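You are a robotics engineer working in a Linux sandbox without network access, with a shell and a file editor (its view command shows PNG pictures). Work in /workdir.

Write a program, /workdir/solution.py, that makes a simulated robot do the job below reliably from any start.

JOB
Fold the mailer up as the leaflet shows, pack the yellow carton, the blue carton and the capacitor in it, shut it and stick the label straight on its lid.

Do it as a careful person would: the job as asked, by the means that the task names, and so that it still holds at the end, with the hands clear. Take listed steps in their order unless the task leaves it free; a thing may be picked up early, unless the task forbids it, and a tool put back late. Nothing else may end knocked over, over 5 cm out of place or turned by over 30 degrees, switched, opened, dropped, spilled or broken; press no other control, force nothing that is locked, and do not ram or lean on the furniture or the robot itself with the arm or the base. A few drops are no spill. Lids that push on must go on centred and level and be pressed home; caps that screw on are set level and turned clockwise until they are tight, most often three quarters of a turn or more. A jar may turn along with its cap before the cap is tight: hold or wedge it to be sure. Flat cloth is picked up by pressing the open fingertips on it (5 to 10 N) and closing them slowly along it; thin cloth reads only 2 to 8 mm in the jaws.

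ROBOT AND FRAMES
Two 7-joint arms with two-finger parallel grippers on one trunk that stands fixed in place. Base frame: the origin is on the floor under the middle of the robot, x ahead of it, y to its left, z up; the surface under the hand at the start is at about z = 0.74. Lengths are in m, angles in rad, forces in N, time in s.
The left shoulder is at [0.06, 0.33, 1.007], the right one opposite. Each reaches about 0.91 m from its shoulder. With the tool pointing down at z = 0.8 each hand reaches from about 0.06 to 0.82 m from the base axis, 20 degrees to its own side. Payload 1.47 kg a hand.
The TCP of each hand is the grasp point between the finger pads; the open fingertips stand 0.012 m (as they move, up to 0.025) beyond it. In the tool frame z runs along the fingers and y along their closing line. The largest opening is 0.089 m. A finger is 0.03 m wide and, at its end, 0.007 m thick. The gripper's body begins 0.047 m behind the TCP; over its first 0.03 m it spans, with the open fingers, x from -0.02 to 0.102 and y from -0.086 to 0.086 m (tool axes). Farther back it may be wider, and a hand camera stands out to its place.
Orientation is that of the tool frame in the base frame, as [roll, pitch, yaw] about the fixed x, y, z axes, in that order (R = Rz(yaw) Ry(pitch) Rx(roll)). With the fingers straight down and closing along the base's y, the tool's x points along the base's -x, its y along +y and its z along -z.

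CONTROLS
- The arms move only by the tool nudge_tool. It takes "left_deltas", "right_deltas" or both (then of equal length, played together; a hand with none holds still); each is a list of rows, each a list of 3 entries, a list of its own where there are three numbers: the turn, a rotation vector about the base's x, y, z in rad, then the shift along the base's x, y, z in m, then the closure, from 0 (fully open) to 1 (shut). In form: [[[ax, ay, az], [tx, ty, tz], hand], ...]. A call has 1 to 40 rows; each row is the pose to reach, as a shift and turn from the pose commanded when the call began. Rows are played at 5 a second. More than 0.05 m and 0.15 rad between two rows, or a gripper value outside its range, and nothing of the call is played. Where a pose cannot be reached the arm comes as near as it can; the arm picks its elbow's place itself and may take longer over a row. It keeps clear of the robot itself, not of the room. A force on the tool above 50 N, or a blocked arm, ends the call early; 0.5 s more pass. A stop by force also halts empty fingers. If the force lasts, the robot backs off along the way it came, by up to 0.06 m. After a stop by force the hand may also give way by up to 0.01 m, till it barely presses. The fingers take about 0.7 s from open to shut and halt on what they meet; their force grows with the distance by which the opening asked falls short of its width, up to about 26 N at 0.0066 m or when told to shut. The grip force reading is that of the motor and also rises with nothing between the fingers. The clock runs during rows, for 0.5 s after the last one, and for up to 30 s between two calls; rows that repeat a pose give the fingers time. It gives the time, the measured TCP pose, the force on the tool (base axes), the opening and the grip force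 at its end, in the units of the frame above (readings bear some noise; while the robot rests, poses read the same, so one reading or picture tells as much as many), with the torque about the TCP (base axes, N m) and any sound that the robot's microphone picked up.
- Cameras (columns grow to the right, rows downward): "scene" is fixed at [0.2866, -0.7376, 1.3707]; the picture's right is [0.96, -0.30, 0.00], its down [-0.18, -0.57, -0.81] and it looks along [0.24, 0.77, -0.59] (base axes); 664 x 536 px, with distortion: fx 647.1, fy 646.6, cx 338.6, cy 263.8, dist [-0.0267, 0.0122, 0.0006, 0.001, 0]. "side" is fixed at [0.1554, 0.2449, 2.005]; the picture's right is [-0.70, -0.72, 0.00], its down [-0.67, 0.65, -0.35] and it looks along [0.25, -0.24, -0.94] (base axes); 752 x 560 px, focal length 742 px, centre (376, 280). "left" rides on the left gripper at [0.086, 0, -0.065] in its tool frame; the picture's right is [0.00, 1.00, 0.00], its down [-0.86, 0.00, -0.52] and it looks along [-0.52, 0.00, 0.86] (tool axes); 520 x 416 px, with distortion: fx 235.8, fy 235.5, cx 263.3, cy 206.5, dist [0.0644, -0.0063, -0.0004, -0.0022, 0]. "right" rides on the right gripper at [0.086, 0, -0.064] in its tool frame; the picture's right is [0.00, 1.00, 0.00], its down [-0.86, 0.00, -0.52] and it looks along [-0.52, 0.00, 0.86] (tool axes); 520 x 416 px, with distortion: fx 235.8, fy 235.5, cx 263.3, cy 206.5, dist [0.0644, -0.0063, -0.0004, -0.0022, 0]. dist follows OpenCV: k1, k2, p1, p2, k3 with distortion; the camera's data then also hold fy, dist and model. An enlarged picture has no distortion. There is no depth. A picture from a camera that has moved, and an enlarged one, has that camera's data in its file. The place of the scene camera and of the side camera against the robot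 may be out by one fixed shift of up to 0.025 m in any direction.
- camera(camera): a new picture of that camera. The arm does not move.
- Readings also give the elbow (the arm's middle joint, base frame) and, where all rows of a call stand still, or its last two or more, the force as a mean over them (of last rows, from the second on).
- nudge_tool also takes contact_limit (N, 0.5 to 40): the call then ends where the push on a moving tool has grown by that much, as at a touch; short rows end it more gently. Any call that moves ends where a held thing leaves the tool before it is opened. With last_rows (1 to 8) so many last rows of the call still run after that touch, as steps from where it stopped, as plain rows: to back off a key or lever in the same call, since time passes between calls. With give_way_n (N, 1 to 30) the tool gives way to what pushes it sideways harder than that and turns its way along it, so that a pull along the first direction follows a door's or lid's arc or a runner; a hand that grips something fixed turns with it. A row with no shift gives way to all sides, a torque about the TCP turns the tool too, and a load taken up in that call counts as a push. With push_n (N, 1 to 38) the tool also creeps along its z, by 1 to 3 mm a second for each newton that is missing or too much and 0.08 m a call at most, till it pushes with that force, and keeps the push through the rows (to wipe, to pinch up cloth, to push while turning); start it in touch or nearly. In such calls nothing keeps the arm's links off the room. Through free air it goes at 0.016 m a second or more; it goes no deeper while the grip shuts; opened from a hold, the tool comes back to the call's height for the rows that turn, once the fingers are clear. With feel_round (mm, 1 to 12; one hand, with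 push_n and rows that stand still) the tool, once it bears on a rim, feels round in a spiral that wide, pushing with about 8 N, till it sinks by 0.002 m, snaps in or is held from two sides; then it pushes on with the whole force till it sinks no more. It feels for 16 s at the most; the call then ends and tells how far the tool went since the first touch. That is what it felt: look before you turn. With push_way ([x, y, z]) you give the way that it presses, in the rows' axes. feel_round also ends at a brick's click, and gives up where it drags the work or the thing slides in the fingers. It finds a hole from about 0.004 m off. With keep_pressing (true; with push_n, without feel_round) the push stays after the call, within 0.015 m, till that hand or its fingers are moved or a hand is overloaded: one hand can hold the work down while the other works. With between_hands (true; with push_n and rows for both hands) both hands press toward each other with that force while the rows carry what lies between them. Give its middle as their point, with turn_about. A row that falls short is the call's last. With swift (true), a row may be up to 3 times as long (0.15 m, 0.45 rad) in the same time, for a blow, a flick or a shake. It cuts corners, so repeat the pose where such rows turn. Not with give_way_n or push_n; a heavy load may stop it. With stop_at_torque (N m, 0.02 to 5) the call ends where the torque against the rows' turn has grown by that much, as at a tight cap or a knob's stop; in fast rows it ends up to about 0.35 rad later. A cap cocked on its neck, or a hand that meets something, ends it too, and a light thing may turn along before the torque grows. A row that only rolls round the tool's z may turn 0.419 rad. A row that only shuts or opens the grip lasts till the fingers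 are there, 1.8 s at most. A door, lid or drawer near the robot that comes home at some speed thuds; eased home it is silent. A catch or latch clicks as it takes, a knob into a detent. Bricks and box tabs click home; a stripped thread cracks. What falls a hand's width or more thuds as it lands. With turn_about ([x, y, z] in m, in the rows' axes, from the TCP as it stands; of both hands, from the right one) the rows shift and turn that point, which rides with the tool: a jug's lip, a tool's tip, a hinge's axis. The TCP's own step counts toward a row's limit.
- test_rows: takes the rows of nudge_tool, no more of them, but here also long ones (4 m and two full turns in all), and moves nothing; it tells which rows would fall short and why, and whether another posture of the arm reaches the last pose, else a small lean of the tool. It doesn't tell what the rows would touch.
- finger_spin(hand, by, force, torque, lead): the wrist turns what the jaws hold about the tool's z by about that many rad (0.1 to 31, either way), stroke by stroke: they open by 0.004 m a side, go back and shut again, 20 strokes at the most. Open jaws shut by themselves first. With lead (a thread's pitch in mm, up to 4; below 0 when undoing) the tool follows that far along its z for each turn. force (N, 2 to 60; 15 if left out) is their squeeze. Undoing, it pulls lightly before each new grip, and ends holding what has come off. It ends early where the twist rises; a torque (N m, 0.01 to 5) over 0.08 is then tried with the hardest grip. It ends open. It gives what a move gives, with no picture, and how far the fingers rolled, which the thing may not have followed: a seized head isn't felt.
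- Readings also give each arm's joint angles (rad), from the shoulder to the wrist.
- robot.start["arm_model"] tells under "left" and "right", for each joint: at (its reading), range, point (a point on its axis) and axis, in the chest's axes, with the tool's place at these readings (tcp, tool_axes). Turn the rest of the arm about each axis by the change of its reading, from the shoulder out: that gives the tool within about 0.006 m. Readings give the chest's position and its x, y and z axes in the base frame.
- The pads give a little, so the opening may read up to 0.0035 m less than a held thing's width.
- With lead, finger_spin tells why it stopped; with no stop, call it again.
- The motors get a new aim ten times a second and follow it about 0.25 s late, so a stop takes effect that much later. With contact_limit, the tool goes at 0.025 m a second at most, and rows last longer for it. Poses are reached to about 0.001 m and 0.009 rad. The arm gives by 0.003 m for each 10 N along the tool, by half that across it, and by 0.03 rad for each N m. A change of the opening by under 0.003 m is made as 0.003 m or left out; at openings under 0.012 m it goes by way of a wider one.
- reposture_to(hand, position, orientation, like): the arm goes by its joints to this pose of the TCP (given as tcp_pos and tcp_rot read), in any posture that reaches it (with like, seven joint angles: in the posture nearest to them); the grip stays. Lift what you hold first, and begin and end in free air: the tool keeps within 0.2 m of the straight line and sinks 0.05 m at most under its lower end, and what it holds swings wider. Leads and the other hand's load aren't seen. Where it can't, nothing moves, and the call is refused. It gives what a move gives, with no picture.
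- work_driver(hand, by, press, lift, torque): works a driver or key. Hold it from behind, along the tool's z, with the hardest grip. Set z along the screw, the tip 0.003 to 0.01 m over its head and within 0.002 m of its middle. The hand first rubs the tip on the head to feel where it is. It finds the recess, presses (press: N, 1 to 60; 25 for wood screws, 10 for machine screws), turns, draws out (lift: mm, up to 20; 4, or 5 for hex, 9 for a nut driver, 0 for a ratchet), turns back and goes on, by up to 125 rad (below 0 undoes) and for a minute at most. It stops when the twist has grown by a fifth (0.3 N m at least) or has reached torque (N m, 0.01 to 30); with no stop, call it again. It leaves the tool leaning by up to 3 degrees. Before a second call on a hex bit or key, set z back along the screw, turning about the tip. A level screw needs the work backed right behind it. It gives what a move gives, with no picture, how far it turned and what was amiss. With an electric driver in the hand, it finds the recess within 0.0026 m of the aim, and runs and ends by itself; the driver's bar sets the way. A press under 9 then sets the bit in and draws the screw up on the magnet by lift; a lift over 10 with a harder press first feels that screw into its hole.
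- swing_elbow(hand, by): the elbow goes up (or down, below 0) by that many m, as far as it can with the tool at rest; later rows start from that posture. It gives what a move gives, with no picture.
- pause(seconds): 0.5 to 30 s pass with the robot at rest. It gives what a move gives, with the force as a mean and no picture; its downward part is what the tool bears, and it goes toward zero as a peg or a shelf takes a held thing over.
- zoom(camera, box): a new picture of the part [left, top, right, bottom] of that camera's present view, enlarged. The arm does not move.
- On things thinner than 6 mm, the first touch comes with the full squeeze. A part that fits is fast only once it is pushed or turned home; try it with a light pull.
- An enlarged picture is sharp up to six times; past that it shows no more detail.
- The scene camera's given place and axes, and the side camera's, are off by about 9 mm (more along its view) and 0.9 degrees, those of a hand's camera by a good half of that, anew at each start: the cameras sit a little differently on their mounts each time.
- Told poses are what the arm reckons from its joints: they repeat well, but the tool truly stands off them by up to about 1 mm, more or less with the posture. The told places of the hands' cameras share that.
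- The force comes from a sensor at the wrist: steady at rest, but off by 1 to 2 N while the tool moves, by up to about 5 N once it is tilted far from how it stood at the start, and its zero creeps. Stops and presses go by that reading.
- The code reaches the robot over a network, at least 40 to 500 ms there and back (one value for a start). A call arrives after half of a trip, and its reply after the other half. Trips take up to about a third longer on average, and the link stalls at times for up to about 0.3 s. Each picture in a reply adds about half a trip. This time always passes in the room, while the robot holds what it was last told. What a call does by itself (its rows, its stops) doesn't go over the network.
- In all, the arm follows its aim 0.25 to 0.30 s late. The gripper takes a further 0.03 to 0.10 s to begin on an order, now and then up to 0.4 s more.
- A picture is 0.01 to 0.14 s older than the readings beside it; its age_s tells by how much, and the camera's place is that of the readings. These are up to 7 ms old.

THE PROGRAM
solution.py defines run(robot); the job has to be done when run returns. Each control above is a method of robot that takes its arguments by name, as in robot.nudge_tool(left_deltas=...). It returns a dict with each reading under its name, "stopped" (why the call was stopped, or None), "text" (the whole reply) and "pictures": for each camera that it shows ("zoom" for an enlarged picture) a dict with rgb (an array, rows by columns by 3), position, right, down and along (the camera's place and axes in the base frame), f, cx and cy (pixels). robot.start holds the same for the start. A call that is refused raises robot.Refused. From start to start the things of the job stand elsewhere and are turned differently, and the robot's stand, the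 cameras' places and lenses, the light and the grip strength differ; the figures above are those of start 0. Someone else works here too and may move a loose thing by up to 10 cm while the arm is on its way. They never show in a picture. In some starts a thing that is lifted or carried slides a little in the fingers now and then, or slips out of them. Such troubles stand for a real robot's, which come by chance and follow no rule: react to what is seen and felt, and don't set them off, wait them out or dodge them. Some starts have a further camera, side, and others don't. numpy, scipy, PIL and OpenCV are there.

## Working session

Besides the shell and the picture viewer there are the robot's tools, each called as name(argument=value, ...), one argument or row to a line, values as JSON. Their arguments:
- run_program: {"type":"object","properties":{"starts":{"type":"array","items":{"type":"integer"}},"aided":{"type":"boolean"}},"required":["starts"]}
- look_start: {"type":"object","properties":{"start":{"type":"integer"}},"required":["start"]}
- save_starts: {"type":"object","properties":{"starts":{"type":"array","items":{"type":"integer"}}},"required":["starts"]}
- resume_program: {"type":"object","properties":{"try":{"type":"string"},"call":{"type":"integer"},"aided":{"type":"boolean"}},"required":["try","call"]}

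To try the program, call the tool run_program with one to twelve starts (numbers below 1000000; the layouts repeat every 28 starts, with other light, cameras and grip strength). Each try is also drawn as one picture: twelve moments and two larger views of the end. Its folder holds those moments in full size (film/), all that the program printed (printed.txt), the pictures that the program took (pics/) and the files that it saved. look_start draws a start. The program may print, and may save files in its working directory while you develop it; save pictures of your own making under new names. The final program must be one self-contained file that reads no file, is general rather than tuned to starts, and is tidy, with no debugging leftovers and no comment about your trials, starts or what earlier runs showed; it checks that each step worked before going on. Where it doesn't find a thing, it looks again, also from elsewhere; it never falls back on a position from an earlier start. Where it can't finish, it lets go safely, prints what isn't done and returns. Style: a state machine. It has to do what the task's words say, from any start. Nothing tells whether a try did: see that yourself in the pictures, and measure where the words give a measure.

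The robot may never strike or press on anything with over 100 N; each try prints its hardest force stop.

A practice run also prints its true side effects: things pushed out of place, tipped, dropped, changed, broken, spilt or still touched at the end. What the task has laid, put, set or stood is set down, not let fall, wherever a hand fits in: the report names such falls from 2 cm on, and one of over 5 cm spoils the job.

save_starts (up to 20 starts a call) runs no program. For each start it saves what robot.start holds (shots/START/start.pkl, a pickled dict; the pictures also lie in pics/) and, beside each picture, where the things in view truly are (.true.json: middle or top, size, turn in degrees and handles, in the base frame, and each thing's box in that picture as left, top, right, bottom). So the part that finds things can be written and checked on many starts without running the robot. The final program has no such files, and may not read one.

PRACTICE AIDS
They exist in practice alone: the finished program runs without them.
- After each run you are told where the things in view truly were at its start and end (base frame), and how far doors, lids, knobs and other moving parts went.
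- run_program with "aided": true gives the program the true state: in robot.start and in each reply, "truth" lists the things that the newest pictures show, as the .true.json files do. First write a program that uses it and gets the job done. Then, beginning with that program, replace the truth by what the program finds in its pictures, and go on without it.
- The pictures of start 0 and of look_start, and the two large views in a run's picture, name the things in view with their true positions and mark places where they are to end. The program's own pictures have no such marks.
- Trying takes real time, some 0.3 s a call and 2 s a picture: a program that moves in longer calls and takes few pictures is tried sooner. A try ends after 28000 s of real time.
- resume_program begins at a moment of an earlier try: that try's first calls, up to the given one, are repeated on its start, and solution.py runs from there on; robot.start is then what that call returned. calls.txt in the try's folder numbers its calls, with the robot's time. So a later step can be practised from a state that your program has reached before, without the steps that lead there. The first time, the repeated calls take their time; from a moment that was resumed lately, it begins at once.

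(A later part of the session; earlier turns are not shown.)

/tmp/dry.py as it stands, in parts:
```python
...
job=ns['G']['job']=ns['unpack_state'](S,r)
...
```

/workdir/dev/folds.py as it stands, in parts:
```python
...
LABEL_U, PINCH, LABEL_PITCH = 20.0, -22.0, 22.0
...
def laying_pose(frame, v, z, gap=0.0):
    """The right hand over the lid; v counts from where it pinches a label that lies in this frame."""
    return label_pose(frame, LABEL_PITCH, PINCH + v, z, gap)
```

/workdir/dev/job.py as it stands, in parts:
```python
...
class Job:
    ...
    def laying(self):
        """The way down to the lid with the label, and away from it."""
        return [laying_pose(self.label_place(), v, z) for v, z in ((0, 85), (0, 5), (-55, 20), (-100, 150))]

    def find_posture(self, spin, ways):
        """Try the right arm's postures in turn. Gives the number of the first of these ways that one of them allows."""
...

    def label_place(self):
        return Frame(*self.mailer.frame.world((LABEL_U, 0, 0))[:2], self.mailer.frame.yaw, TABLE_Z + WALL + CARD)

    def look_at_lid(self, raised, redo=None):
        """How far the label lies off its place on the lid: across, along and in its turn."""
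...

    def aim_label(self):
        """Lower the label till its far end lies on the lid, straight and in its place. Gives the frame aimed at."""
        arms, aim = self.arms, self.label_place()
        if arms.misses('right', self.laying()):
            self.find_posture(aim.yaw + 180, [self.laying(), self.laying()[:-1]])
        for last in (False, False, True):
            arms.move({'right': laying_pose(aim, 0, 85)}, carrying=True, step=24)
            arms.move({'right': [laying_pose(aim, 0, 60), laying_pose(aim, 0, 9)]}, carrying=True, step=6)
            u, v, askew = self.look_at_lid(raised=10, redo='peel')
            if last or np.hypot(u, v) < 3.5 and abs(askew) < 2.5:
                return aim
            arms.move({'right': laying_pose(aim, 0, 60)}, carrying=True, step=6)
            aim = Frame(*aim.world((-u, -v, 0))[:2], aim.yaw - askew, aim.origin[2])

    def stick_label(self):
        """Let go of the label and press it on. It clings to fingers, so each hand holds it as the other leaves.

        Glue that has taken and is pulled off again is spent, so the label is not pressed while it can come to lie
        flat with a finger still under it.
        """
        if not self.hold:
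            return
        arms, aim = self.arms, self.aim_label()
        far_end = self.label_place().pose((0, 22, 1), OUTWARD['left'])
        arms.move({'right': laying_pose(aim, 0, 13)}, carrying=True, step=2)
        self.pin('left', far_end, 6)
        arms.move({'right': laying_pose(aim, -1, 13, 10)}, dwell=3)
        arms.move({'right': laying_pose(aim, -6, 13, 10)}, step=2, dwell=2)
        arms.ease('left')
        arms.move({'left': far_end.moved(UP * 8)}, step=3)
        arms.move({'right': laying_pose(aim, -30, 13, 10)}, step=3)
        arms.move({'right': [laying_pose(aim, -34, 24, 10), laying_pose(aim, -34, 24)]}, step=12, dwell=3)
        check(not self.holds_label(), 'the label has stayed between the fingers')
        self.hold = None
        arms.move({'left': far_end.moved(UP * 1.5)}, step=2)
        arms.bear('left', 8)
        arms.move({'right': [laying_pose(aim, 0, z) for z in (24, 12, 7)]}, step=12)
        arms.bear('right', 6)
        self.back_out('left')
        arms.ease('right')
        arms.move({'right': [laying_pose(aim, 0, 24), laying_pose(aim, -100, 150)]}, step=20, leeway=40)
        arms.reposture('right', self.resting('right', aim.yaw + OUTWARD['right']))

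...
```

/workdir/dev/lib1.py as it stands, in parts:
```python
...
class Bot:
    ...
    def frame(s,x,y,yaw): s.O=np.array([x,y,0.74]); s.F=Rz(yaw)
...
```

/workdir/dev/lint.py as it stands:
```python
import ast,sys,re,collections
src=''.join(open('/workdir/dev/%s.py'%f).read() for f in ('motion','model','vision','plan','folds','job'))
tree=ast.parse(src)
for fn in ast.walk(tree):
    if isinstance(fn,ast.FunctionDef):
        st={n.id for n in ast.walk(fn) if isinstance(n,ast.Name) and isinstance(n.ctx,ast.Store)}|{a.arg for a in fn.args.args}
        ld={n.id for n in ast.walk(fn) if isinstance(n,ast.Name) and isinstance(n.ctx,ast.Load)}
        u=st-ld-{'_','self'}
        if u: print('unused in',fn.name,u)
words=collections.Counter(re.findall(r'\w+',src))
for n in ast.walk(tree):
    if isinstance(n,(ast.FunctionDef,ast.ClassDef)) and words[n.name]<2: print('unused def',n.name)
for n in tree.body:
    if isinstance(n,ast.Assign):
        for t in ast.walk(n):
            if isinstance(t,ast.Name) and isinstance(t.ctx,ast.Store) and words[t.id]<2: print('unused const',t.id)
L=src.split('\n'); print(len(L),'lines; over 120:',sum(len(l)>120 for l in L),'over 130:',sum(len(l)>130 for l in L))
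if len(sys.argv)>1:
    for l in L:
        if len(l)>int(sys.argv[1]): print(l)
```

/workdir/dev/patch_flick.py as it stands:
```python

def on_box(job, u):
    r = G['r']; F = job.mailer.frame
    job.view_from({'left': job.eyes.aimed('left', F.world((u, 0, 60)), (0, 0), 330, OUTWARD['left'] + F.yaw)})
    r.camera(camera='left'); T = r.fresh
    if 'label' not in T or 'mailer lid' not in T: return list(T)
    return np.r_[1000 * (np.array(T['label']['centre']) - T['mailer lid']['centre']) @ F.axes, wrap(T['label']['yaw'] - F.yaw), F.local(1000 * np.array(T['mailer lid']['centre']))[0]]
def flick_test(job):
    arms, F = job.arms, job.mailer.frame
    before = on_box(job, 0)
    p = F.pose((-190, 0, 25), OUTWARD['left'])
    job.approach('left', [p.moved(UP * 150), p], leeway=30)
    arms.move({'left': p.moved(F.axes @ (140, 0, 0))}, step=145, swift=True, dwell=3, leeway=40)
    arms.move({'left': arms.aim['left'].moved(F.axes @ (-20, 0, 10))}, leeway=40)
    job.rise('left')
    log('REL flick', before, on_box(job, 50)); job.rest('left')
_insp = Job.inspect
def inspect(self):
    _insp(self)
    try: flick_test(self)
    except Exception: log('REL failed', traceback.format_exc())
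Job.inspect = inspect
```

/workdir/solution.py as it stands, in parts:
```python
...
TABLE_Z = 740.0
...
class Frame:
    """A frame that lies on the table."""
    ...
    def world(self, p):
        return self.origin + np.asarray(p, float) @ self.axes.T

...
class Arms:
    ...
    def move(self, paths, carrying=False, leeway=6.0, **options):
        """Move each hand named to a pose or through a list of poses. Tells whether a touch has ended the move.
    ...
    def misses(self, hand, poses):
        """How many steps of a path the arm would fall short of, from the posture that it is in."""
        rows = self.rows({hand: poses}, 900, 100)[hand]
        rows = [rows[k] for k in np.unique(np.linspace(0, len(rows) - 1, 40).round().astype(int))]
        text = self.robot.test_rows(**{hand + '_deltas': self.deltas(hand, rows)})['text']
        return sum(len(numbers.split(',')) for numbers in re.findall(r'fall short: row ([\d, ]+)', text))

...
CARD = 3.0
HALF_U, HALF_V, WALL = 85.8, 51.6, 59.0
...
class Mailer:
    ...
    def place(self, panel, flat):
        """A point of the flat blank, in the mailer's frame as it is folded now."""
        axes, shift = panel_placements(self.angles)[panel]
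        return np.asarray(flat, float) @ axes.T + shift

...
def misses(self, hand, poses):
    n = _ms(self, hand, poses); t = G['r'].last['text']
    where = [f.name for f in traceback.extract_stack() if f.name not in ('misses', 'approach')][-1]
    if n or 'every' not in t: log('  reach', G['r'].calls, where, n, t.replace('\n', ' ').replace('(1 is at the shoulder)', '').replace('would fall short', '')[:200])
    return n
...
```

```bash
cd /workdir && for s in $(seq 180 191); do echo $s $(grep -a "laid" runs/112_start$s/log.txt | sed 's/laid [0-9]* sup//' | tr -d '\n'); done; grep -n "LABEL_U\|PINCH\b" dev/folds.py dev/model.py | head; grep -a "== \(yellow\|right wing\|peel\|stick\|smooth\)" runs/112_start181/log.txt | cut -c1-50
```

```text
180 1.00 [0.6,-4.3,-0.3,13.2] true [-0.6,-5.9,-0.2] 1.00 [-0.2,0.1,0.3,17] true [-1.2,-0.6,0.8] 1.00 [-0.4,-3.1,0.4,30.5] true [-1,-3.7,0.8] 1.00 [0.3,-3.3,0.4,30.3] true [-0.7,-3.7,0.7]
181 0.99 [-1,-0.2,-0.1,16.7] true [0.2,-0.9,0.3] 1.00 [-1.2,-1.7,-0.1,32] true [0.2,-1.9,0.3] 1.00 [-1,-1.3,0.1,32.5] true [0.4,-0.7,0.3]
182 0.99 [0.4,0.5,-0.3,16.2] true [0.5,-1.1,-0.4] 1.00 [-0,-1.6,-0.5,32] true [0.2,-3,-0.4] 1.00 [0.7,-1.4,-0.4,32.2] true [0.7,-2.5,-0.5]
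183 1.00 [0.9,-0.4,-0.3,14.6] true [0.4,-1,-0.3] 1.00 [0.7,-2,-0.5,31.7] true [0.4,-2,-0.3] 1.00 [0.5,-2.7,-0.5,31] true [-0.3,-2.4,-0.2]
184 0.99 [-0.7,0.8,0.5,15.6] true [-0.3,0.5,0.3] 1.00 [-0.8,-1.6,0.4,32.3] true [-0.2,-1.4,0.3] 1.00 [-0.7,-2.7,0.4,31.2] true [-0.2,-2,0.3]
185 1.00 [0.9,1.4,-0.4,16.4] true [-1,-0.3,-0.6] 1.00 [1.7,-0.5,0.5,33.1] true [-0.2,-1.5,0.4] 1.00 [1.8,0.1,0.1,33.8] true [-0,-1.6,-0.2]
186 1.00 [-0.9,-3.2,0.1,11.3] true [-0.9,-3.2,-0.1] 1.00 [-0.5,-5.3,0.1,28.4] true [-1.1,-4.2,-0.1] 1.00 [-0.6,-4.5,-0,29.1] true [-0.7,-3.9,-0.2]
187 1.00 [-2.8,1.9,0.3,20.4] true [-0.2,0.8,0.1] 1.00 [-3.1,1.2,0.1,35.1] true [-1.2,0.9,0.1] 1.00 [-3,-0.3,-0.2,33.6] true [-1,-1.1,-0.4]
188 1.00 [-0.6,0.2,-0.4,15.6] true [0.7,-0.5,-0.4] 1.00 [-0.7,-2,-0.3,31.7] true [0.8,-1.5,-0.4] 1.00 [-1.1,-1.2,-0.4,32.4] true [-0.3,-1.5,-0.6]
189 0.98 [-1.6,-2.2,0.4,13.7] true [-0.8,-2.9,0.2] 1.00 [-1.4,-5,0.3,28.8] true [-0.3,-5.1,0.2] 1.00 [-1.4,-4.7,0.3,29] true [-0.4,-5.1,0.1]
190 1.00 [-0.7,0.7,0.3,16.3] true [-1.3,-1.6,0.4] 1.00 [-1,-1.4,0.1,32.2] true [-1.4,-2.6,0.4] 1.00 [-0.6,-0.7,-0.2,33] true [-1.3,-1.7,0.1]
191 0.99 [-1.9,1.9,0.7,14.9] true [-2,1.4,-0.3] 1.00 [-1.9,0.2,-0,34] true [-1,0.5,-0.3] 1.00 [-2.1,-0.2,-0,33.7] true [-1.2,0.3,-0.3]
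dev/folds.py:9:LABEL_U, PINCH, LABEL_PITCH = 20.0, -22.0, 22.0
dev/folds.py:175:    return label_pose(frame, LABEL_PITCH, PINCH + v, z, gap)
== yellow call 223 t526 real788 J [9,-38,6,147,21,
== right wing call 293 t680 real909 J [10,-6,35,11
== peel call 376 t870 real1138 J [11,-21,3,135,20,
== stick call 388 t896 real1168 J [67,-39,-47,129,
== smooth call 414 t947 real1244 J [69,-40,-49,128
```

```bash
cd /workdir && sed -n 1,12p dev/folds.py && python3 - <<'EOF'
s=open('dev/job.py').read()
old=s[s.index("    def aim_label(self):"):s.index("    def stick_label(self):")]
new='''    def aim_label(self):
        """Lower the label till its far end lies on the lid, straight and in its place. Gives the frame aimed at."""
        arms, aim = self.arms, self.label_place(LABEL_CREEP)
        if arms.misses('right', self.laying()):
            self.find_posture(aim.yaw + 180, [self.laying(), self.laying()[:-1]])
        for last in (False, False, True):
            arms.move({'right': laying_pose(aim, 0, 85)}, carrying=True, step=24)
            arms.move({'right': [laying_pose(aim, 0, 60), laying_pose(aim, 0, 9)]}, carrying=True, step=6)
            u, v, askew = self.look_at_lid(raised=10, redo='peel') - (0, LABEL_CREEP, 0)
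            if last or np.hypot(u, v) < 3.5 and abs(askew) < 2.5:
                return aim
            arms.move({'right': laying_pose(aim, 0, 60)}, carrying=True, step=6)
            aim = Frame(*aim.world((-u, -v, 0))[:2], aim.yaw - askew, aim.origin[2])

'''
s=s.replace(old,new)
s=s.replace('''    def label_place(self):
        return Frame(*self.mailer.frame.world((LABEL_U, 0, 0))[:2], self.mailer.frame.yaw, TABLE_Z + WALL + CARD)''','''    def label_place(self, v=0.0):
        return Frame(*self.mailer.frame.world((LABEL_U, v, 0))[:2], self.mailer.frame.yaw, TABLE_Z + WALL + CARD)''')
s=s.replace('''        """Let go of the label and press it on. It clings to fingers, so each hand holds it as the other leaves.

        Glue that has taken and is pulled off again is spent, so the label is not pressed while it can come to lie
        flat with a finger still under it.
        """''','''        """Let go of the label and press it on. It clings to fingers, so each hand holds it as the other leaves.

        The glue takes only once, so nothing presses on the label while the lower finger slides out from under it.
        """''')
open('dev/job.py','w').write(s)
f=open('dev/folds.py').read()
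f=f.replace("LABEL_U, PINCH, LABEL_PITCH = 20.0, -22.0, 22.0\n","LABEL_U, PINCH, LABEL_PITCH = 20.0, -22.0, 22.0\n# How far a label draws back toward the fingers as they let go of it.\nLABEL_CREEP = 2.0\n")
open('dev/folds.py','w').write(f)
EOF
grep -n "self.values" dev/vision.py | head -4
python3 dev/build.py fails=30 patch=dev/patch_flick.py && python3 /tmp/dry.py && grep -c . /tmp/log.txt && grep -a "aim_label\|rror" /tmp/log.txt | cut -c1-80; python3 dev/build.py final && python3 dev/lint.py 120 && cp solution.py final_113.py
```

```text
# ---------------------------------------------------------------- hand poses for folding
# Spins in the mailer's frame: the hand's camera toward the robot, away from it, on the hand's own side or on the other.
FACING, AWAY = {'left': -90.0, 'right': 270.0}, 90.0
OUTWARD = {'left': 180.0, 'right': 0.0}
INWARD = {'left': 0.0, 'right': 180.0}
# The label's place on the lid, where along it the fingertips pinch it, and how steeply they point when they lay it.
LABEL_U, PINCH, LABEL_PITCH = 20.0, -22.0, 22.0
FINGERTIP = [(x, y, 0) for x in (-15, 15) for y in (-6.5, 6.5)]


155:        self.values, self.support = self.start.copy(), 0.0
169:            self.values = max(self.start + steps * self.slack, key=self.overlap)
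171:        self.values = max(found, key=self.overlap)
178:                trials = np.tile(self.values, (13, 1))
2287 lines
42
  . 401 t911 aim_label r [20,-19.9,147.5] [0.7,1.4,0.8] g0.4 J[-3,10,3,162,13,-6
  . 402 t911 aim_label r [20,-19.9,71.5] [0.7,1.4,0.8] g0.4 J[-3,10,3,162,13,-61
2115 lines
2115 lines; over 120: 0 over 130: 0
```

run_program(
  starts=[192,193,194,195,196,197,198,199,200,201,202,203],
)

```text
start 192: the program ran to its end; ended at 1066 s after 477 calls; force stops 0; side effects: none; picture: runs/113_start192/film.png
truly, at the start (base frame, m): mailer middle [0.459, -0.003, 0.741], turned -90.0 degrees; yellow carton middle [0.593, 0.233, 0.749], turned 115.0 degrees; mailer inside top [0.463, -0.003, 0.743], turned -90.0 degrees; blue carton middle [0.627, 0.369, 0.748], turned -101.0 degrees; capacitor middle [0.706, 0.152, 0.749], turned 141.0 degrees; label middle [0.548, -0.341, 0.816], turned -77.0 degrees; mailer right outer wall middle [0.459, -0.119, 0.741], turned to -0.0 degrees (shut 90.0, open 0.0); mailer right wall top middle [0.459, -0.152, 0.741], turned to -0.0 degrees (shut 90.0, open 0.0); mailer right front ear middle [0.38, -0.109, 0.741], turned to -0.0 degrees (shut 90.0, open 0.0); mailer right inner wall middle [0.46, -0.183, 0.741], turned to -0.0 degrees (shut 90.0, open 0.0); mailer right back ear middle [0.539, -0.108, 0.741], turned to 0.0 degrees (shut 90.0, open 0.0); mailer front wall middle [0.378, -0.004, 0.741], turned to -0.0 degrees (shut 90.0, open 0.0); mailer back wall middle [0.54, -0.003, 0.741], turned to -0.0 degrees (shut 90.0, open 0.0); mailer right lid wing middle [0.62, -0.098, 0.741], turned to 0.0 degrees (shut 90.0, open 0.0); mailer lid middle [0.619, -0.002, 0.741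], turned to -0.0 degrees (shut 90.0, open 0.0); mailer left outer wall middle [0.458, 0.112, 0.741], turned to -0.0 degrees (shut 90.0, open 0.0)
truly, at the end (base frame, m): mailer middle [0.531, 0.084, 0.741], turned -83.0 degrees; yellow carton middle [0.522, 0.128, 0.752], turned -173.0 degrees; mailer inside top [0.535, 0.084, 0.743], turned -83.0 degrees; blue carton middle [0.542, 0.036, 0.751], turned -173.0 degrees; capacitor middle [0.534, 0.084, 0.752], turned 7.0 degrees; label middle [0.535, 0.062, 0.8], turned -83.0 degrees; mailer right wall top middle [0.541, 0.002, 0.8], turned to 91.4 degrees (shut 90.0, open 0.0); mailer left wall top middle [0.521, 0.166, 0.8], turned to 92.2 degrees (shut 90.0, open 0.0); mailer right front ear middle [0.512, -0.002, 0.77], turned to 89.4 degrees (shut 90.0, open 0.0); mailer right outer wall middle [0.541, -0.002, 0.771], turned to 89.5 degrees (shut 90.0, open 0.0); mailer right lid wing middle [0.541, 0.011, 0.777], turned to 93.9 degrees (shut 90.0, open 0.0); mailer right inner wall middle [0.54, 0.006, 0.772], turned to 87.9 degrees (shut 90.0, open 0.0); mailer left front ear middle [0.492, 0.162, 0.77], turned to 89.4 degrees (shut 90.0, open 0.0); mailer left outer wall middle [0.521, 0.169, 0.771], turned to 89.5 degrees (shut 90.0, open 0.0); mailer left lid wing middle [0.524, 0.156, 0.777], turned to 96.4 degrees (shut 90.0, open 0.0); mailer left inner wall middle [0.522, 0.162, 0.772], turned to 87.1 degrees (shut 90.0, open 0.0)
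truly, parts that move: mailer right outer wall turns from 90 (shut) to 0 (open) degrees: -0 at the start, -0 to 90.4 on the way, 89.5 at the end; mailer right wall top turns from 90 (shut) to 0 (open) degrees: -0 at the start, -0.9 to 99.1 on the way, 91.4 at the end; mailer right front ear turns from 90 (shut) to 0 (open) degrees: -0 at the start, -7.5 to 145.8 on the way, 89.4 at the end; mailer right inner wall turns from 90 (shut) to 0 (open) degrees: -0 at the start, -0 to 109 on the way, 87.9 at the end; mailer right back ear turns from 90 (shut) to 0 (open) degrees: 0 at the start, -19.8 to 146.5 on the way, 89.5 at the end; mailer front wall turns from 90 (shut) to 0 (open) degrees: -0 at the start, -0 to 140.1 on the way, 89.3 at the end; mailer back wall turns from 90 (shut) to 0 (open) degrees: -0 at the start, -0 to 145.1 on the way, 91.2 at the end; mailer right lid wing turns from 90 (shut) to 0 (open) degrees: 0 at the start, 0 to 160.6 on the way, 93.9 at the end
blue: stopped in row 21 (left hand): the held thing left the tool; the commanded pose is now the measured one
The mailer is folded, packed, shut and labelled.

start 193: the program ran to its end; ended at 1059 s after 450 calls; force stops 0; side effects: none; picture: runs/113_start193/film.png
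truly, at the start (base frame, m): mailer middle [0.575, -0.057, 0.741], turned -101.0 degrees; yellow carton middle [0.683, 0.193, 0.749], turned 100.0 degrees; mailer inside top [0.579, -0.057, 0.743], turned -101.0 degrees; blue carton middle [0.614, 0.221, 0.748], turned 53.0 degrees; capacitor middle [0.5, 0.212, 0.749], turned -177.0 degrees; label middle [0.582, -0.395, 0.816], turned -102.0 degrees; mailer left front ear middle [0.516, 0.061, 0.741], turned to -0.0 degrees (shut 90.0, open 0.0); mailer left inner wall middle [0.609, 0.12, 0.741], turned to -0.0 degrees (shut 90.0, open 0.0); mailer left wall top middle [0.603, 0.089, 0.741], turned to -0.0 degrees (shut 90.0, open 0.0); mailer left outer wall middle [0.596, 0.057, 0.741], turned to -0.0 degrees (shut 90.0, open 0.0); mailer right front ear middle [0.477, -0.145, 0.741], turned to -0.0 degrees (shut 90.0, open 0.0); mailer front wall middle [0.496, -0.042, 0.741], turned to 0.0 degrees (shut 90.0, open 0.0); mailer left back ear middle [0.673, 0.032, 0.741], turned to 0.0 degrees (shut 90.0, open 0.0); mailer right outer wall middle [0.553, -0.17, 0.741], turned to -0.0 degrees (shut 90.0, open 0.0); mailer right wall top middle [0.547, -0.202, 0.741], turned to -0.0 degrees (shut 90.0, open 0.0); mailer right inner wall middle [0.541, -0.234, 0.741], turned to -0.0 degrees (shut 90.0, open 0.0)
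truly, at the end (base frame, m): mailer middle [0.519, 0.008, 0.741], turned -88.0 degrees; yellow carton middle [0.516, 0.056, 0.752], turned 2.0 degrees; mailer inside top [0.523, 0.008, 0.743], turned -88.0 degrees; blue carton middle [0.519, -0.037, 0.751], turned 2.0 degrees; capacitor middle [0.518, 0.01, 0.752], turned 2.0 degrees; label middle [0.52, -0.013, 0.8], turned -88.0 degrees; mailer right wall top middle [0.522, -0.075, 0.801], turned to 88.4 degrees (shut 90.0, open 0.0); mailer left wall top middle [0.516, 0.09, 0.8], turned to 92.6 degrees (shut 90.0, open 0.0); mailer right front ear middle [0.493, -0.076, 0.77], turned to 89.4 degrees (shut 90.0, open 0.0); mailer left front ear middle [0.487, 0.089, 0.77], turned to 89.4 degrees (shut 90.0, open 0.0); mailer right outer wall middle [0.523, -0.078, 0.771], turned to 89.5 degrees (shut 90.0, open 0.0); mailer left outer wall middle [0.516, 0.094, 0.771], turned to 89.5 degrees (shut 90.0, open 0.0); mailer right lid wing middle [0.523, -0.065, 0.777], turned to 94.3 degrees (shut 90.0, open 0.0); mailer right inner wall middle [0.522, -0.071, 0.772], turned to 90.9 degrees (shut 90.0, open 0.0); mailer left lid wing middle [0.518, 0.08, 0.777], turned to 95.6 degrees (shut 90.0, open 0.0); mailer left inner wall middle [0.516, 0.086, 0.772], turned to 86.6 degrees (shut 90.0, open 0.0)
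truly, parts that move: mailer left front ear turns from 90 (shut) to 0 (open) degrees: -0 at the start, -6.5 to 149.9 on the way, 89.4 at the end; mailer left inner wall turns from 90 (shut) to 0 (open) degrees: -0 at the start, -0 to 108.8 on the way, 86.6 at the end; mailer left wall top turns from 90 (shut) to 0 (open) degrees: -0 at the start, -0.2 to 97.9 on the way, 92.6 at the end; mailer left outer wall turns from 90 (shut) to 0 (open) degrees: -0 at the start, -0 to 90.4 on the way, 89.5 at the end; mailer right front ear turns from 90 (shut) to 0 (open) degrees: -0 at the start, -6.5 to 144.1 on the way, 89.4 at the end; mailer front wall turns from 90 (shut) to 0 (open) degrees: 0 at the start, 0 to 139.3 on the way, 89.3 at the end; mailer left back ear turns from 90 (shut) to 0 (open) degrees: 0 at the start, -19.5 to 150.4 on the way, 89.5 at the end; mailer right outer wall turns from 90 (shut) to 0 (open) degrees: -0 at the start, -0 to 90.4 on the way, 89.5 at the end
The mailer is folded, packed, shut and labelled.

start 194: the program ran to its end; ended at 1208 s after 490 calls; force stops 0; side effects: none; picture: runs/113_start194/film.png
truly, at the start (base frame, m): mailer middle [0.552, 0.05, 0.741], turned -124.0 degrees; yellow carton middle [0.743, 0.384, 0.749], turned -168.0 degrees; mailer inside top [0.556, 0.048, 0.743], turned -124.0 degrees; blue carton middle [0.535, 0.352, 0.748], turned -169.0 degrees; capacitor middle [0.631, 0.389, 0.749], turned -161.0 degrees; label middle [0.524, -0.221, 0.816], turned -103.0 degrees; mailer right wall top middle [0.469, -0.073, 0.741], turned to -0.0 degrees (shut 90.0, open 0.0); mailer right outer wall middle [0.488, -0.046, 0.741], turned to -0.0 degrees (shut 90.0, open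 0.0); mailer right inner wall middle [0.452, -0.099, 0.741], turned to -0.0 degrees (shut 90.0, open 0.0); mailer right back ear middle [0.56, -0.081, 0.741], turned to 0.0 degrees (shut 90.0, open 0.0); label feeder middle [0.572, -0.232, 0.777], turned -103.0 degrees; mailer right front ear middle [0.428, 0.008, 0.741], turned to -0.0 degrees (shut 90.0, open 0.0); mailer right lid wing middle [0.632, -0.119, 0.741], turned to 0.0 degrees (shut 90.0, open 0.0); mailer back wall middle [0.62, 0.005, 0.741], turned to -0.0 degrees (shut 90.0, open 0.0); mailer front wall middle [0.485, 0.095, 0.741], turned to 0.0 degrees (shut 90.0, open 0.0); mailer lid middle [0.685, -0.039, 0.741], turned to -0.0 degrees (shut 90.0, open 0.0)
truly, at the end (base frame, m): mailer middle [0.493, 0.207, 0.741], turned -70.0 degrees; yellow carton middle [0.474, 0.253, 0.752], turned 19.0 degrees; mailer inside top [0.497, 0.208, 0.743], turned -70.0 degrees; blue carton middle [0.505, 0.164, 0.751], turned 20.0 degrees; capacitor middle [0.489, 0.208, 0.752], turned 20.0 degrees; label middle [0.5, 0.189, 0.8], turned -71.0 degrees; mailer left wall top middle [0.465, 0.285, 0.8], turned to 91.8 degrees (shut 90.0, open 0.0); mailer right wall top middle [0.521, 0.129, 0.8], turned to 92.9 degrees (shut 90.0, open 0.0); mailer left front ear middle [0.438, 0.275, 0.77], turned to 89.4 degrees (shut 90.0, open 0.0); mailer left outer wall middle [0.464, 0.288, 0.771], turned to 89.5 degrees (shut 90.0, open 0.0); mailer right front ear middle [0.493, 0.119, 0.77], turned to 89.4 degrees (shut 90.0, open 0.0); mailer left lid wing middle [0.47, 0.276, 0.777], turned to 94.3 degrees (shut 90.0, open 0.0); mailer left inner wall middle [0.467, 0.281, 0.772], turned to 87.5 degrees (shut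 90.0, open 0.0); mailer right outer wall middle [0.522, 0.126, 0.771], turned to 89.5 degrees (shut 90.0, open 0.0); mailer right lid wing middle [0.519, 0.139, 0.777], turned to 94.0 degrees (shut 90.0, open 0.0); mailer right inner wall middle [0.52, 0.133, 0.771], turned to 86.4 degrees (shut 90.0, open 0.0)
truly, parts that move: mailer right wall top turns from 90 (shut) to 0 (open) degrees: -0 at the start, -0.9 to 99.4 on the way, 92.9 at the end; mailer right outer wall turns from 90 (shut) to 0 (open) degrees: -0 at the start, -0 to 90.4 on the way, 89.5 at the end; mailer right inner wall turns from 90 (shut) to 0 (open) degrees: -0 at the start, -0 to 109.5 on the way, 86.4 at the end; mailer right back ear turns from 90 (shut) to 0 (open) degrees: 0 at the start, -23.7 to 146.8 on the way, 89.5 at the end; mailer right front ear turns from 90 (shut) to 0 (open) degrees: -0 at the start, -8.1 to 152.7 on the way, 89.4 at the end; mailer right lid wing turns from 90 (shut) to 0 (open) degrees: 0 at the start, 0 to 160.6 on the way, 94 at the end; mailer back wall turns from 90 (shut) to 0 (open) degrees: -0 at the start, -0.1 to 146.5 on the way, 91.2 at the end; mailer front wall turns from 90 (shut) to 0 (open) degrees: 0 at the start, 0 to 140.4 on the way, 89.3 at the end
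yellow: the yellow carton has to be taken anew
The mailer is folded, packed, shut and labelled.

start 195: the program ran to its end; ended at 1244 s after 505 calls; force stops 0; side effects: none; picture: runs/113_start195/film.png
truly, at the start (base frame, m): mailer middle [0.539, 0.081, 0.741], turned 104.0 degrees; yellow carton middle [0.75, 0.25, 0.749], turned -29.0 degrees; mailer inside top [0.535, 0.08, 0.743], turned 104.0 degrees; blue carton middle [0.763, 0.14, 0.748], turned 176.0 degrees; capacitor middle [0.469, 0.35, 0.749], turned -154.0 degrees; label middle [0.463, -0.336, 0.816], turned -89.0 degrees; mailer left back ear middle [0.488, -0.04, 0.741], turned to 0.0 degrees (shut 90.0, open 0.0); mailer left inner wall middle [0.584, -0.093, 0.741], turned to -0.0 degrees (shut 90.0, open 0.0); mailer left wall top middle [0.576, -0.062, 0.741], turned to -0.0 degrees (shut 90.0, open 0.0); mailer left outer wall middle [0.568, -0.031, 0.741], turned to -0.0 degrees (shut 90.0, open 0.0); mailer left lid wing middle [0.407, -0.051, 0.741], turned to 0.0 degrees (shut 90.0, open 0.0); mailer left front ear middle [0.642, -0.001, 0.741], turned to -0.0 degrees (shut 90.0, open 0.0); mailer back wall middle [0.461, 0.061, 0.741], turned to -0.0 degrees (shut 90.0, open 0.0); mailer lid middle [0.384, 0.042, 0.741], turned to -0.0 degrees (shut 90.0, open 0.0); mailer right back ear middle [0.436, 0.164, 0.741], turned to 0.0 degrees (shut 90.0, open 0.0); mailer right inner wall middle [0.495, 0.256, 0.741], turned to -0.0 degrees (shut 90.0, open 0.0)
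truly, at the end (base frame, m): mailer middle [0.532, 0.103, 0.741], turned -85.0 degrees; yellow carton middle [0.527, 0.152, 0.752], turned 6.0 degrees; mailer inside top [0.536, 0.104, 0.743], turned -85.0 degrees; blue carton middle [0.535, 0.06, 0.751], turned 95.0 degrees; capacitor middle [0.531, 0.107, 0.752], turned -175.0 degrees; label middle [0.534, 0.085, 0.8], turned -85.0 degrees; mailer right wall top middle [0.54, 0.021, 0.8], turned to 93.0 degrees (shut 90.0, open 0.0); mailer left wall top middle [0.525, 0.186, 0.8], turned to 92.0 degrees (shut 90.0, open 0.0); mailer left front ear middle [0.496, 0.183, 0.77], turned to 89.4 degrees (shut 90.0, open 0.0); mailer right front ear middle [0.511, 0.018, 0.77], turned to 89.4 degrees (shut 90.0, open 0.0); mailer right outer wall middle [0.54, 0.018, 0.771], turned to 89.5 degrees (shut 90.0, open 0.0); mailer left outer wall middle [0.524, 0.189, 0.771], turned to 89.5 degrees (shut 90.0, open 0.0); mailer right lid wing middle [0.54, 0.031, 0.777], turned to 94.5 degrees (shut 90.0, open 0.0); mailer left lid wing middle [0.527, 0.176, 0.777], turned to 94.9 degrees (shut 90.0, open 0.0); mailer right inner wall middle [0.54, 0.025, 0.771], turned to 86.3 degrees (shut 90.0, open 0.0); mailer left inner wall middle [0.525, 0.182, 0.772], turned to 87.3 degrees (shut 90.0, open 0.0)
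truly, parts that move: mailer left back ear turns from 90 (shut) to 0 (open) degrees: 0 at the start, -24.7 to 146.8 on the way, 89.5 at the end; mailer left inner wall turns from 90 (shut) to 0 (open) degrees: -0 at the start, -0 to 104.2 on the way, 87.3 at the end; mailer left wall top turns from 90 (shut) to 0 (open) degrees: -0 at the start, -0.3 to 98.5 on the way, 92 at the end; mailer left outer wall turns from 90 (shut) to 0 (open) degrees: -0 at the start, -0 to 90.4 on the way, 89.5 at the end; mailer left lid wing turns from 90 (shut) to 0 (open) degrees: 0 at the start, 0 to 161.8 on the way, 94.9 at the end; mailer left front ear turns from 90 (shut) to 0 (open) degrees: -0 at the start, -6.7 to 154.4 on the way, 89.4 at the end; mailer back wall turns from 90 (shut) to 0 (open) degrees: -0 at the start, -0 to 146.9 on the way, 91.2 at the end; mailer lid turns from 90 (shut) to 0 (open) degrees: -0 at the start, -5.5 to 91.5 on the way, 91.5 at the end
The mailer is folded, packed, shut and labelled.

start 196: the program ran to its end; ended at 1077 s after 465 calls; force stops 0; side effects: none; picture: runs/113_start196/film.png
truly, at the start (base frame, m): mailer middle [0.451, -0.114, 0.741], turned -101.0 degrees; yellow carton middle [0.436, 0.207, 0.749], turned 130.0 degrees; mailer inside top [0.455, -0.114, 0.743], turned -101.0 degrees; blue carton middle [0.682, 0.219, 0.748], turned -104.0 degrees; capacitor middle [0.576, 0.058, 0.749], turned -76.0 degrees; label middle [0.56, -0.348, 0.816], turned -121.0 degrees; mailer left inner wall middle [0.485, 0.063, 0.741], turned to -0.0 degrees (shut 90.0, open 0.0); mailer left wall top middle [0.479, 0.032, 0.741], turned to -0.0 degrees (shut 90.0, open 0.0); mailer left outer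 wall middle [0.473, 0.0, 0.741], turned to -0.0 degrees (shut 90.0, open 0.0); mailer right outer wall middle [0.429, -0.227, 0.741], turned to -0.0 degrees (shut 90.0, open 0.0); mailer left front ear middle [0.393, 0.005, 0.741], turned to -0.0 degrees (shut 90.0, open 0.0); mailer right front ear middle [0.353, -0.201, 0.741], turned to -0.0 degrees (shut 90.0, open 0.0); mailer right wall top middle [0.423, -0.259, 0.741], turned to -0.0 degrees (shut 90.0, open 0.0); mailer right back ear middle [0.509, -0.232, 0.741], turned to 0.0 degrees (shut 90.0, open 0.0); mailer front wall middle [0.372, -0.098, 0.741], turned to 0.0 degrees (shut 90.0, open 0.0); mailer right inner wall middle [0.416, -0.291, 0.741], turned to -0.0 degrees (shut 90.0, open 0.0)
truly, at the end (base frame, m): mailer middle [0.495, -0.023, 0.741], turned -94.0 degrees; yellow carton middle [0.494, 0.025, 0.752], turned -5.0 degrees; mailer inside top [0.499, -0.024, 0.743], turned -94.0 degrees; blue carton middle [0.488, -0.067, 0.751], turned 176.0 degrees; capacitor middle [0.492, -0.021, 0.752], turned -4.0 degrees; label middle [0.494, -0.042, 0.8], turned -93.0 degrees; mailer left wall top middle [0.5, 0.059, 0.801], turned to 86.8 degrees (shut 90.0, open 0.0); mailer right wall top middle [0.489, -0.106, 0.8], turned to 92.1 degrees (shut 90.0, open 0.0); mailer right front ear middle [0.46, -0.104, 0.77], turned to 89.4 degrees (shut 90.0, open 0.0); mailer left front ear middle [0.471, 0.061, 0.77], turned to 89.4 degrees (shut 90.0, open 0.0); mailer left outer wall middle [0.5, 0.063, 0.771], turned to 89.5 degrees (shut 90.0, open 0.0); mailer right outer wall middle [0.489, -0.109, 0.771], turned to 89.5 degrees (shut 90.0, open 0.0); mailer left lid wing middle [0.501, 0.049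, 0.777], turned to 95.7 degrees (shut 90.0, open 0.0); mailer right lid wing middle [0.491, -0.096, 0.777], turned to 94.2 degrees (shut 90.0, open 0.0); mailer left inner wall middle [0.5, 0.055, 0.772], turned to 92.5 degrees (shut 90.0, open 0.0); mailer right inner wall middle [0.49, -0.102, 0.772], turned to 87.2 degrees (shut 90.0, open 0.0)
truly, parts that move: mailer left inner wall turns from 90 (shut) to 0 (open) degrees: -0 at the start, -0 to 109.2 on the way, 92.5 at the end; mailer left wall top turns from 90 (shut) to 0 (open) degrees: -0 at the start, -0.1 to 96.4 on the way, 86.8 at the end; mailer left outer wall turns from 90 (shut) to 0 (open) degrees: -0 at the start, -0 to 90.4 on the way, 89.5 at the end; mailer right outer wall turns from 90 (shut) to 0 (open) degrees: -0 at the start, -0 to 90.4 on the way, 89.5 at the end; mailer left front ear turns from 90 (shut) to 0 (open) degrees: -0 at the start, -6.7 to 151.6 on the way, 89.4 at the end; mailer right front ear turns from 90 (shut) to 0 (open) degrees: -0 at the start, -6.7 to 152.4 on the way, 89.4 at the end; mailer right wall top turns from 90 (shut) to 0 (open) degrees: -0 at the start, -0.9 to 99.4 on the way, 92.1 at the end; mailer right back ear turns from 90 (shut) to 0 (open) degrees: 0 at the start, -23.7 to 150.8 on the way, 89.5 at the end
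The mailer is folded, packed, shut and labelled.

start 197: the program ran to its end; ended at 230 s after 128 calls; force stops 0; side effects: none; picture: runs/113_start197/film.png
truly, at the start (base frame, m): mailer middle [0.518, 0.069, 0.741], turned -98.0 degrees; yellow carton middle [0.786, 0.303, 0.749], turned 27.0 degrees; mailer inside top [0.522, 0.068, 0.743], turned -98.0 degrees; blue carton middle [0.709, 0.259, 0.748], turned 84.0 degrees; capacitor middle [0.509, 0.395, 0.749], turned 121.0 degrees; label middle [0.694, -0.235, 0.816], turned -69.0 degrees; mailer right inner wall middle [0.494, -0.11, 0.741], turned to -0.0 degrees (shut 90.0, open 0.0); mailer right wall top middle [0.498, -0.078, 0.741], turned to -0.0 degrees (shut 90.0, open 0.0); mailer left inner wall middle [0.543, 0.247, 0.741], turned to -0.0 degrees (shut 90.0, open 0.0); mailer right outer wall middle [0.503, -0.046, 0.741], turned to -0.0 degrees (shut 90.0, open 0.0); mailer right front ear middle [0.425, -0.025, 0.741], turned to -0.0 degrees (shut 90.0, open 0.0); mailer left wall top middle [0.538, 0.216, 0.741], turned to -0.0 degrees (shut 90.0, open 0.0); mailer right back ear middle [0.583, -0.046, 0.741], turned to 0.0 degrees (shut 90.0, open 0.0); mailer left outer wall middle [0.534, 0.183, 0.741], turned to -0.0 degrees (shut 90.0, open 0.0); mailer left front ear middle [0.454, 0.183, 0.741], turned to -0.0 degrees (shut 90.0, open 0.0); mailer front wall middle [0.438, 0.079, 0.741], turned to -0.0 degrees (shut 90.0, open 0.0)
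truly, at the end (base frame, m): mailer middle [0.518, 0.069, 0.741], turned -98.0 degrees; yellow carton middle [0.786, 0.303, 0.749], turned 27.0 degrees; mailer inside top [0.522, 0.068, 0.743], turned -98.0 degrees; blue carton middle [0.709, 0.259, 0.748], turned 84.0 degrees; capacitor middle [0.509, 0.395, 0.749], turned 121.0 degrees; label middle [0.694, -0.235, 0.816], turned -69.0 degrees; mailer left front ear middle [0.454, 0.183, 0.741], turned to -0.0 degrees (shut 90.0, open 0.0); mailer left wall top middle [0.538, 0.216, 0.741], turned to -0.0 degrees (shut 90.0, open 0.0); mailer left outer wall middle [0.534, 0.183, 0.741], turned to -0.0 degrees (shut 90.0, open 0.0); mailer left inner wall middle [0.543, 0.247, 0.741], turned to -0.0 degrees (shut 90.0, open 0.0); mailer right inner wall middle [0.494, -0.11, 0.741], turned to -0.0 degrees (shut 90.0, open 0.0); mailer front wall middle [0.438, 0.079, 0.741], turned to -0.0 degrees (shut 90.0, open 0.0); mailer right wall top middle [0.498, -0.078, 0.741], turned to -0.0 degrees (shut 90.0, open 0.0); mailer right front ear middle [0.425, -0.025, 0.741], turned to -0.0 degrees (shut 90.0, open 0.0); mailer right outer wall middle [0.503, -0.046, 0.741], turned to -0.0 degrees (shut 90.0, open 0.0); mailer left back ear middle [0.611, 0.162, 0.741], turned to 0.0 degrees (shut 90.0, open 0.0)
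truly, parts that move: mailer right inner wall turns from 90 (shut) to 0 (open) degrees: -0 at the start, -0 to -0 on the way, -0 at the end; mailer right wall top turns from 90 (shut) to 0 (open) degrees: -0 at the start, -0 to -0 on the way, -0 at the end; mailer left inner wall turns from 90 (shut) to 0 (open) degrees: -0 at the start, -0 to -0 on the way, -0 at the end; mailer right outer wall turns from 90 (shut) to 0 (open) degrees: -0 at the start, -0 to -0 on the way, -0 at the end; mailer right front ear turns from 90 (shut) to 0 (open) degrees: -0 at the start, -0 to -0 on the way, -0 at the end; mailer left wall top turns from 90 (shut) to 0 (open) degrees: -0 at the start, -0 to -0 on the way, -0 at the end; mailer right back ear turns from 90 (shut) to 0 (open) degrees: 0 at the start, 0 to 0 on the way, 0 at the end; mailer left outer wall turns from 90 (shut) to 0 (open) degrees: -0 at the start, -0 to -0 on the way, -0 at the end
survey: the label is not to be seen on its feeder
survey: the label is not to be seen on its feeder
survey: the label is not to be seen on its feeder
survey: the label is not to be seen on its feeder
survey: the label is not to be seen on its feeder
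survey: the label is not to be seen on its feeder
Not done: find the things on the table; lay the blank out in front of the robot; raise the front and the back wall off the table; raise the lid off the table; fold the back wall up; fold the front wall up; fold the right ears in; fold the left ears in; raise the left side; roll the left side wall in; raise the right side; roll the right side wall in; pack the yellow carton; pack the blue carton; pack the capacitor; see that all three things lie in the mailer; fold the right wing in; fold the left wing in; fold the tuck flap in; shut the lid; take the label off its feeder; stick the label straight on the lid; press the label down; see the lid shut and the label straight on it

start 198: the program ran to its end; ended at 1067 s after 502 calls; force stops 0; side effects: none; picture: runs/113_start198/film.png
truly, at the start (base frame, m): mailer middle [0.584, 0.092, 0.741], turned -121.0 degrees; yellow carton middle [0.698, 0.347, 0.749], turned 140.0 degrees; mailer inside top [0.588, 0.09, 0.743], turned -121.0 degrees; blue carton middle [0.511, 0.433, 0.748], turned 23.0 degrees; capacitor middle [0.46, 0.242, 0.749], turned -125.0 degrees; label middle [0.618, -0.23, 0.816], turned -117.0 degrees; mailer right inner wall middle [0.491, -0.062, 0.741], turned to -0.0 degrees (shut 90.0, open 0.0); mailer right wall top middle [0.508, -0.035, 0.741], turned to -0.0 degrees (shut 90.0, open 0.0); mailer right outer wall middle [0.525, -0.007, 0.741], turned to -0.0 degrees (shut 90.0, open 0.0); mailer right front ear middle [0.462, 0.043, 0.741], turned to -0.0 degrees (shut 90.0, open 0.0); mailer right back ear middle [0.598, -0.039, 0.741], turned to 0.0 degrees (shut 90.0, open 0.0); mailer front wall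 middle [0.515, 0.134, 0.741], turned to 0.0 degrees (shut 90.0, open 0.0); mailer right lid wing middle [0.672, -0.073, 0.741], turned to 0.0 degrees (shut 90.0, open 0.0); mailer back wall middle [0.654, 0.05, 0.741], turned to -0.0 degrees (shut 90.0, open 0.0); mailer left front ear middle [0.57, 0.223, 0.741], turned to -0.0 degrees (shut 90.0, open 0.0); label feeder middle [0.661, -0.252, 0.777], turned -117.0 degrees
truly, at the end (base frame, m): mailer middle [0.488, 0.083, 0.741], turned -87.0 degrees; yellow carton middle [0.484, 0.13, 0.752], turned 2.0 degrees; mailer inside top [0.492, 0.084, 0.743], turned -87.0 degrees; blue carton middle [0.489, 0.038, 0.751], turned -87.0 degrees; capacitor middle [0.486, 0.086, 0.752], turned -177.0 degrees; label middle [0.507, 0.065, 0.801], turned -87.0 degrees; mailer left wall top middle [0.484, 0.166, 0.8], turned to 90.9 degrees (shut 90.0, open 0.0); mailer right wall top middle [0.493, 0.001, 0.8], turned to 92.8 degrees (shut 90.0, open 0.0); mailer left front ear middle [0.454, 0.164, 0.77], turned to 89.4 degrees (shut 90.0, open 0.0); mailer right front ear middle [0.464, -0.001, 0.77], turned to 89.4 degrees (shut 90.0, open 0.0); mailer left outer wall middle [0.484, 0.169, 0.771], turned to 89.5 degrees (shut 90.0, open 0.0); mailer right outer wall middle [0.493, -0.003, 0.771], turned to 89.5 degrees (shut 90.0, open 0.0); mailer left lid wing middle [0.485, 0.156, 0.777], turned to 95.0 degrees (shut 90.0, open 0.0); mailer right lid wing middle [0.494, 0.011, 0.777], turned to 94.5 degrees (shut 90.0, open 0.0); mailer left inner wall middle [0.484, 0.162, 0.772], turned to 88.4 degrees (shut 90.0, open 0.0); mailer right inner wall middle [0.493, 0.005, 0.772], turned to 86.5 degrees (shut 90.0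, open 0.0)
truly, parts that move: mailer right inner wall turns from 90 (shut) to 0 (open) degrees: -0 at the start, -0 to 108.4 on the way, 86.5 at the end; mailer right wall top turns from 90 (shut) to 0 (open) degrees: -0 at the start, -0.9 to 99.2 on the way, 92.8 at the end; mailer right outer wall turns from 90 (shut) to 0 (open) degrees: -0 at the start, -0 to 90.4 on the way, 89.5 at the end; mailer right front ear turns from 90 (shut) to 0 (open) degrees: -0 at the start, -6.7 to 150.7 on the way, 89.4 at the end; mailer right back ear turns from 90 (shut) to 0 (open) degrees: 0 at the start, -24.2 to 147.9 on the way, 89.5 at the end; mailer front wall turns from 90 (shut) to 0 (open) degrees: 0 at the start, 0 to 139.5 on the way, 89.3 at the end; mailer right lid wing turns from 90 (shut) to 0 (open) degrees: 0 at the start, 0 to 161.9 on the way, 94.5 at the end; mailer back wall turns from 90 (shut) to 0 (open) degrees: -0 at the start, -0 to 146.7 on the way, 91.2 at the end
inspect: the label sticks 18 mm and 0 degrees off its place
inspect: the label sticks 17 mm and 0 degrees off its place
inspect: the label sticks 16 mm and 1 degrees off its place
inspect: the label sticks 16 mm and 1 degrees off its place
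inspect: the label sticks 16 mm and 1 degrees off its place
inspect: the label sticks 16 mm and 1 degrees off its place
Not done: see the lid shut and the label straight on it

start 199: the program ran to its end; ended at 1138 s after 458 calls; force stops 0; side effects: none; picture: runs/113_start199/film.png
truly, at the start (base frame, m): mailer middle [0.497, -0.109, 0.741], turned -58.0 degrees; yellow carton middle [0.469, 0.265, 0.749], turned -79.0 degrees; mailer inside top [0.501, -0.107, 0.743], turned -58.0 degrees; blue carton middle [0.56, 0.166, 0.748], turned -120.0 degrees; capacitor middle [0.736, 0.115, 0.749], turned 129.0 degrees; label middle [0.612, -0.357, 0.816], turned -109.0 degrees; mailer front wall middle [0.429, -0.151, 0.741], turned to 0.0 degrees (shut 90.0, open 0.0); mailer right front ear middle [0.485, -0.24, 0.741], turned to -0.0 degrees (shut 90.0, open 0.0); mailer right outer wall middle [0.558, -0.207, 0.741], turned to -0.0 degrees (shut 90.0, open 0.0); mailer left front ear middle [0.374, -0.061, 0.741], turned to -0.0 degrees (shut 90.0, open 0.0); mailer right wall top middle [0.575, -0.235, 0.741], turned to -0.0 degrees (shut 90.0, open 0.0); mailer right inner wall middle [0.592, -0.262, 0.741], turned to -0.0 degrees (shut 90.0, open 0.0); mailer left outer wall middle [0.437, -0.01, 0.741], turned to -0.0 degrees (shut 90.0, open 0.0); mailer left inner wall middle [0.402, 0.045, 0.741], turned to -0.0 degrees (shut 90.0, open 0.0); mailer back wall middle [0.566, -0.066, 0.741], turned to -0.0 degrees (shut 90.0, open 0.0); mailer right back ear middle [0.62, -0.156, 0.741], turned to 0.0 degrees (shut 90.0, open 0.0)
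truly, at the end (base frame, m): mailer middle [0.521, -0.019, 0.741], turned -89.0 degrees; yellow carton middle [0.518, 0.028, 0.752], turned -180.0 degrees; mailer inside top [0.525, -0.019, 0.743], turned -89.0 degrees; blue carton middle [0.519, -0.065, 0.751], turned 1.0 degrees; capacitor middle [0.519, -0.017, 0.752], turned -179.0 degrees; label middle [0.52, -0.038, 0.8], turned -89.0 degrees; mailer left wall top middle [0.52, 0.063, 0.801], turned to 88.7 degrees (shut 90.0, open 0.0); mailer right wall top middle [0.522, -0.102, 0.801], turned to 88.9 degrees (shut 90.0, open 0.0); mailer left front ear middle [0.491, 0.063, 0.77], turned to 89.4 degrees (shut 90.0, open 0.0); mailer right front ear middle [0.493, -0.102, 0.77], turned to 89.4 degrees (shut 90.0, open 0.0); mailer left outer wall middle [0.52, 0.067, 0.771], turned to 89.5 degrees (shut 90.0, open 0.0); mailer left lid wing middle [0.522, 0.053, 0.777], turned to 95.0 degrees (shut 90.0, open 0.0); mailer left inner wall middle [0.52, 0.06, 0.772], turned to 90.6 degrees (shut 90.0, open 0.0); mailer right outer wall middle [0.522, -0.105, 0.771], turned to 89.5 degrees (shut 90.0, open 0.0); mailer right lid wing middle [0.523, -0.092, 0.777], turned to 94.8 degrees (shut 90.0, open 0.0); mailer right inner wall middle [0.522, -0.098, 0.772], turned to 90.4 degrees (shut 90.0, open 0.0)
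truly, parts that move: mailer front wall turns from 90 (shut) to 0 (open) degrees: 0 at the start, 0 to 139.1 on the way, 89.3 at the end; mailer right front ear turns from 90 (shut) to 0 (open) degrees: -0 at the start, -6.2 to 145.2 on the way, 89.4 at the end; mailer right outer wall turns from 90 (shut) to 0 (open) degrees: -0 at the start, -0 to 90.4 on the way, 89.5 at the end; mailer left front ear turns from 90 (shut) to 0 (open) degrees: -0 at the start, -6.2 to 152.9 on the way, 89.4 at the end; mailer right wall top turns from 90 (shut) to 0 (open) degrees: -0 at the start, -0.9 to 99 on the way, 88.9 at the end; mailer right inner wall turns from 90 (shut) to 0 (open) degrees: -0 at the start, -0 to 109.1 on the way, 90.4 at the end; mailer left outer wall turns from 90 (shut) to 0 (open) degrees: -0 at the start, -0 to 90.4 on the way, 89.5 at the end; mailer left inner wall turns from 90 (shut) to 0 (open) degrees: -0 at the start, -0 to 108.8 on the way, 90.6 at the end
The mailer is folded, packed, shut and labelled.

start 200: the program ran to its end; ended at 1169 s after 515 calls; force stops 0; side effects: none; picture: runs/113_start200/film.png
truly, at the start (base frame, m): mailer middle [0.482, -0.072, 0.741], turned -84.0 degrees; yellow carton middle [0.628, 0.151, 0.749], turned -52.0 degrees; mailer inside top [0.486, -0.072, 0.743], turned -84.0 degrees; blue carton middle [0.532, 0.151, 0.748], turned -159.0 degrees; capacitor middle [0.59, 0.232, 0.749], turned 19.0 degrees; label middle [0.542, -0.372, 0.816], turned -115.0 degrees; mailer right front ear middle [0.413, -0.185, 0.741], turned to -0.0 degrees (shut 90.0, open 0.0); mailer left inner wall middle [0.463, 0.107, 0.741], turned to -0.0 degrees (shut 90.0, open 0.0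); mailer right wall top middle [0.497, -0.22, 0.741], turned to -0.0 degrees (shut 90.0, open 0.0); mailer right outer wall middle [0.493, -0.187, 0.741], turned to -0.0 degrees (shut 90.0, open 0.0); mailer right inner wall middle [0.5, -0.252, 0.741], turned to -0.0 degrees (shut 90.0, open 0.0); mailer left wall top middle [0.467, 0.075, 0.741], turned to -0.0 degrees (shut 90.0, open 0.0); mailer front wall middle [0.401, -0.081, 0.741], turned to 0.0 degrees (shut 90.0, open 0.0); mailer left outer wall middle [0.47, 0.043, 0.741], turned to -0.0 degrees (shut 90.0, open 0.0); mailer right back ear middle [0.571, -0.169, 0.741], turned to 0.0 degrees (shut 90.0, open 0.0); mailer left back ear middle [0.55, 0.04, 0.741], turned to 0.0 degrees (shut 90.0, open 0.0)
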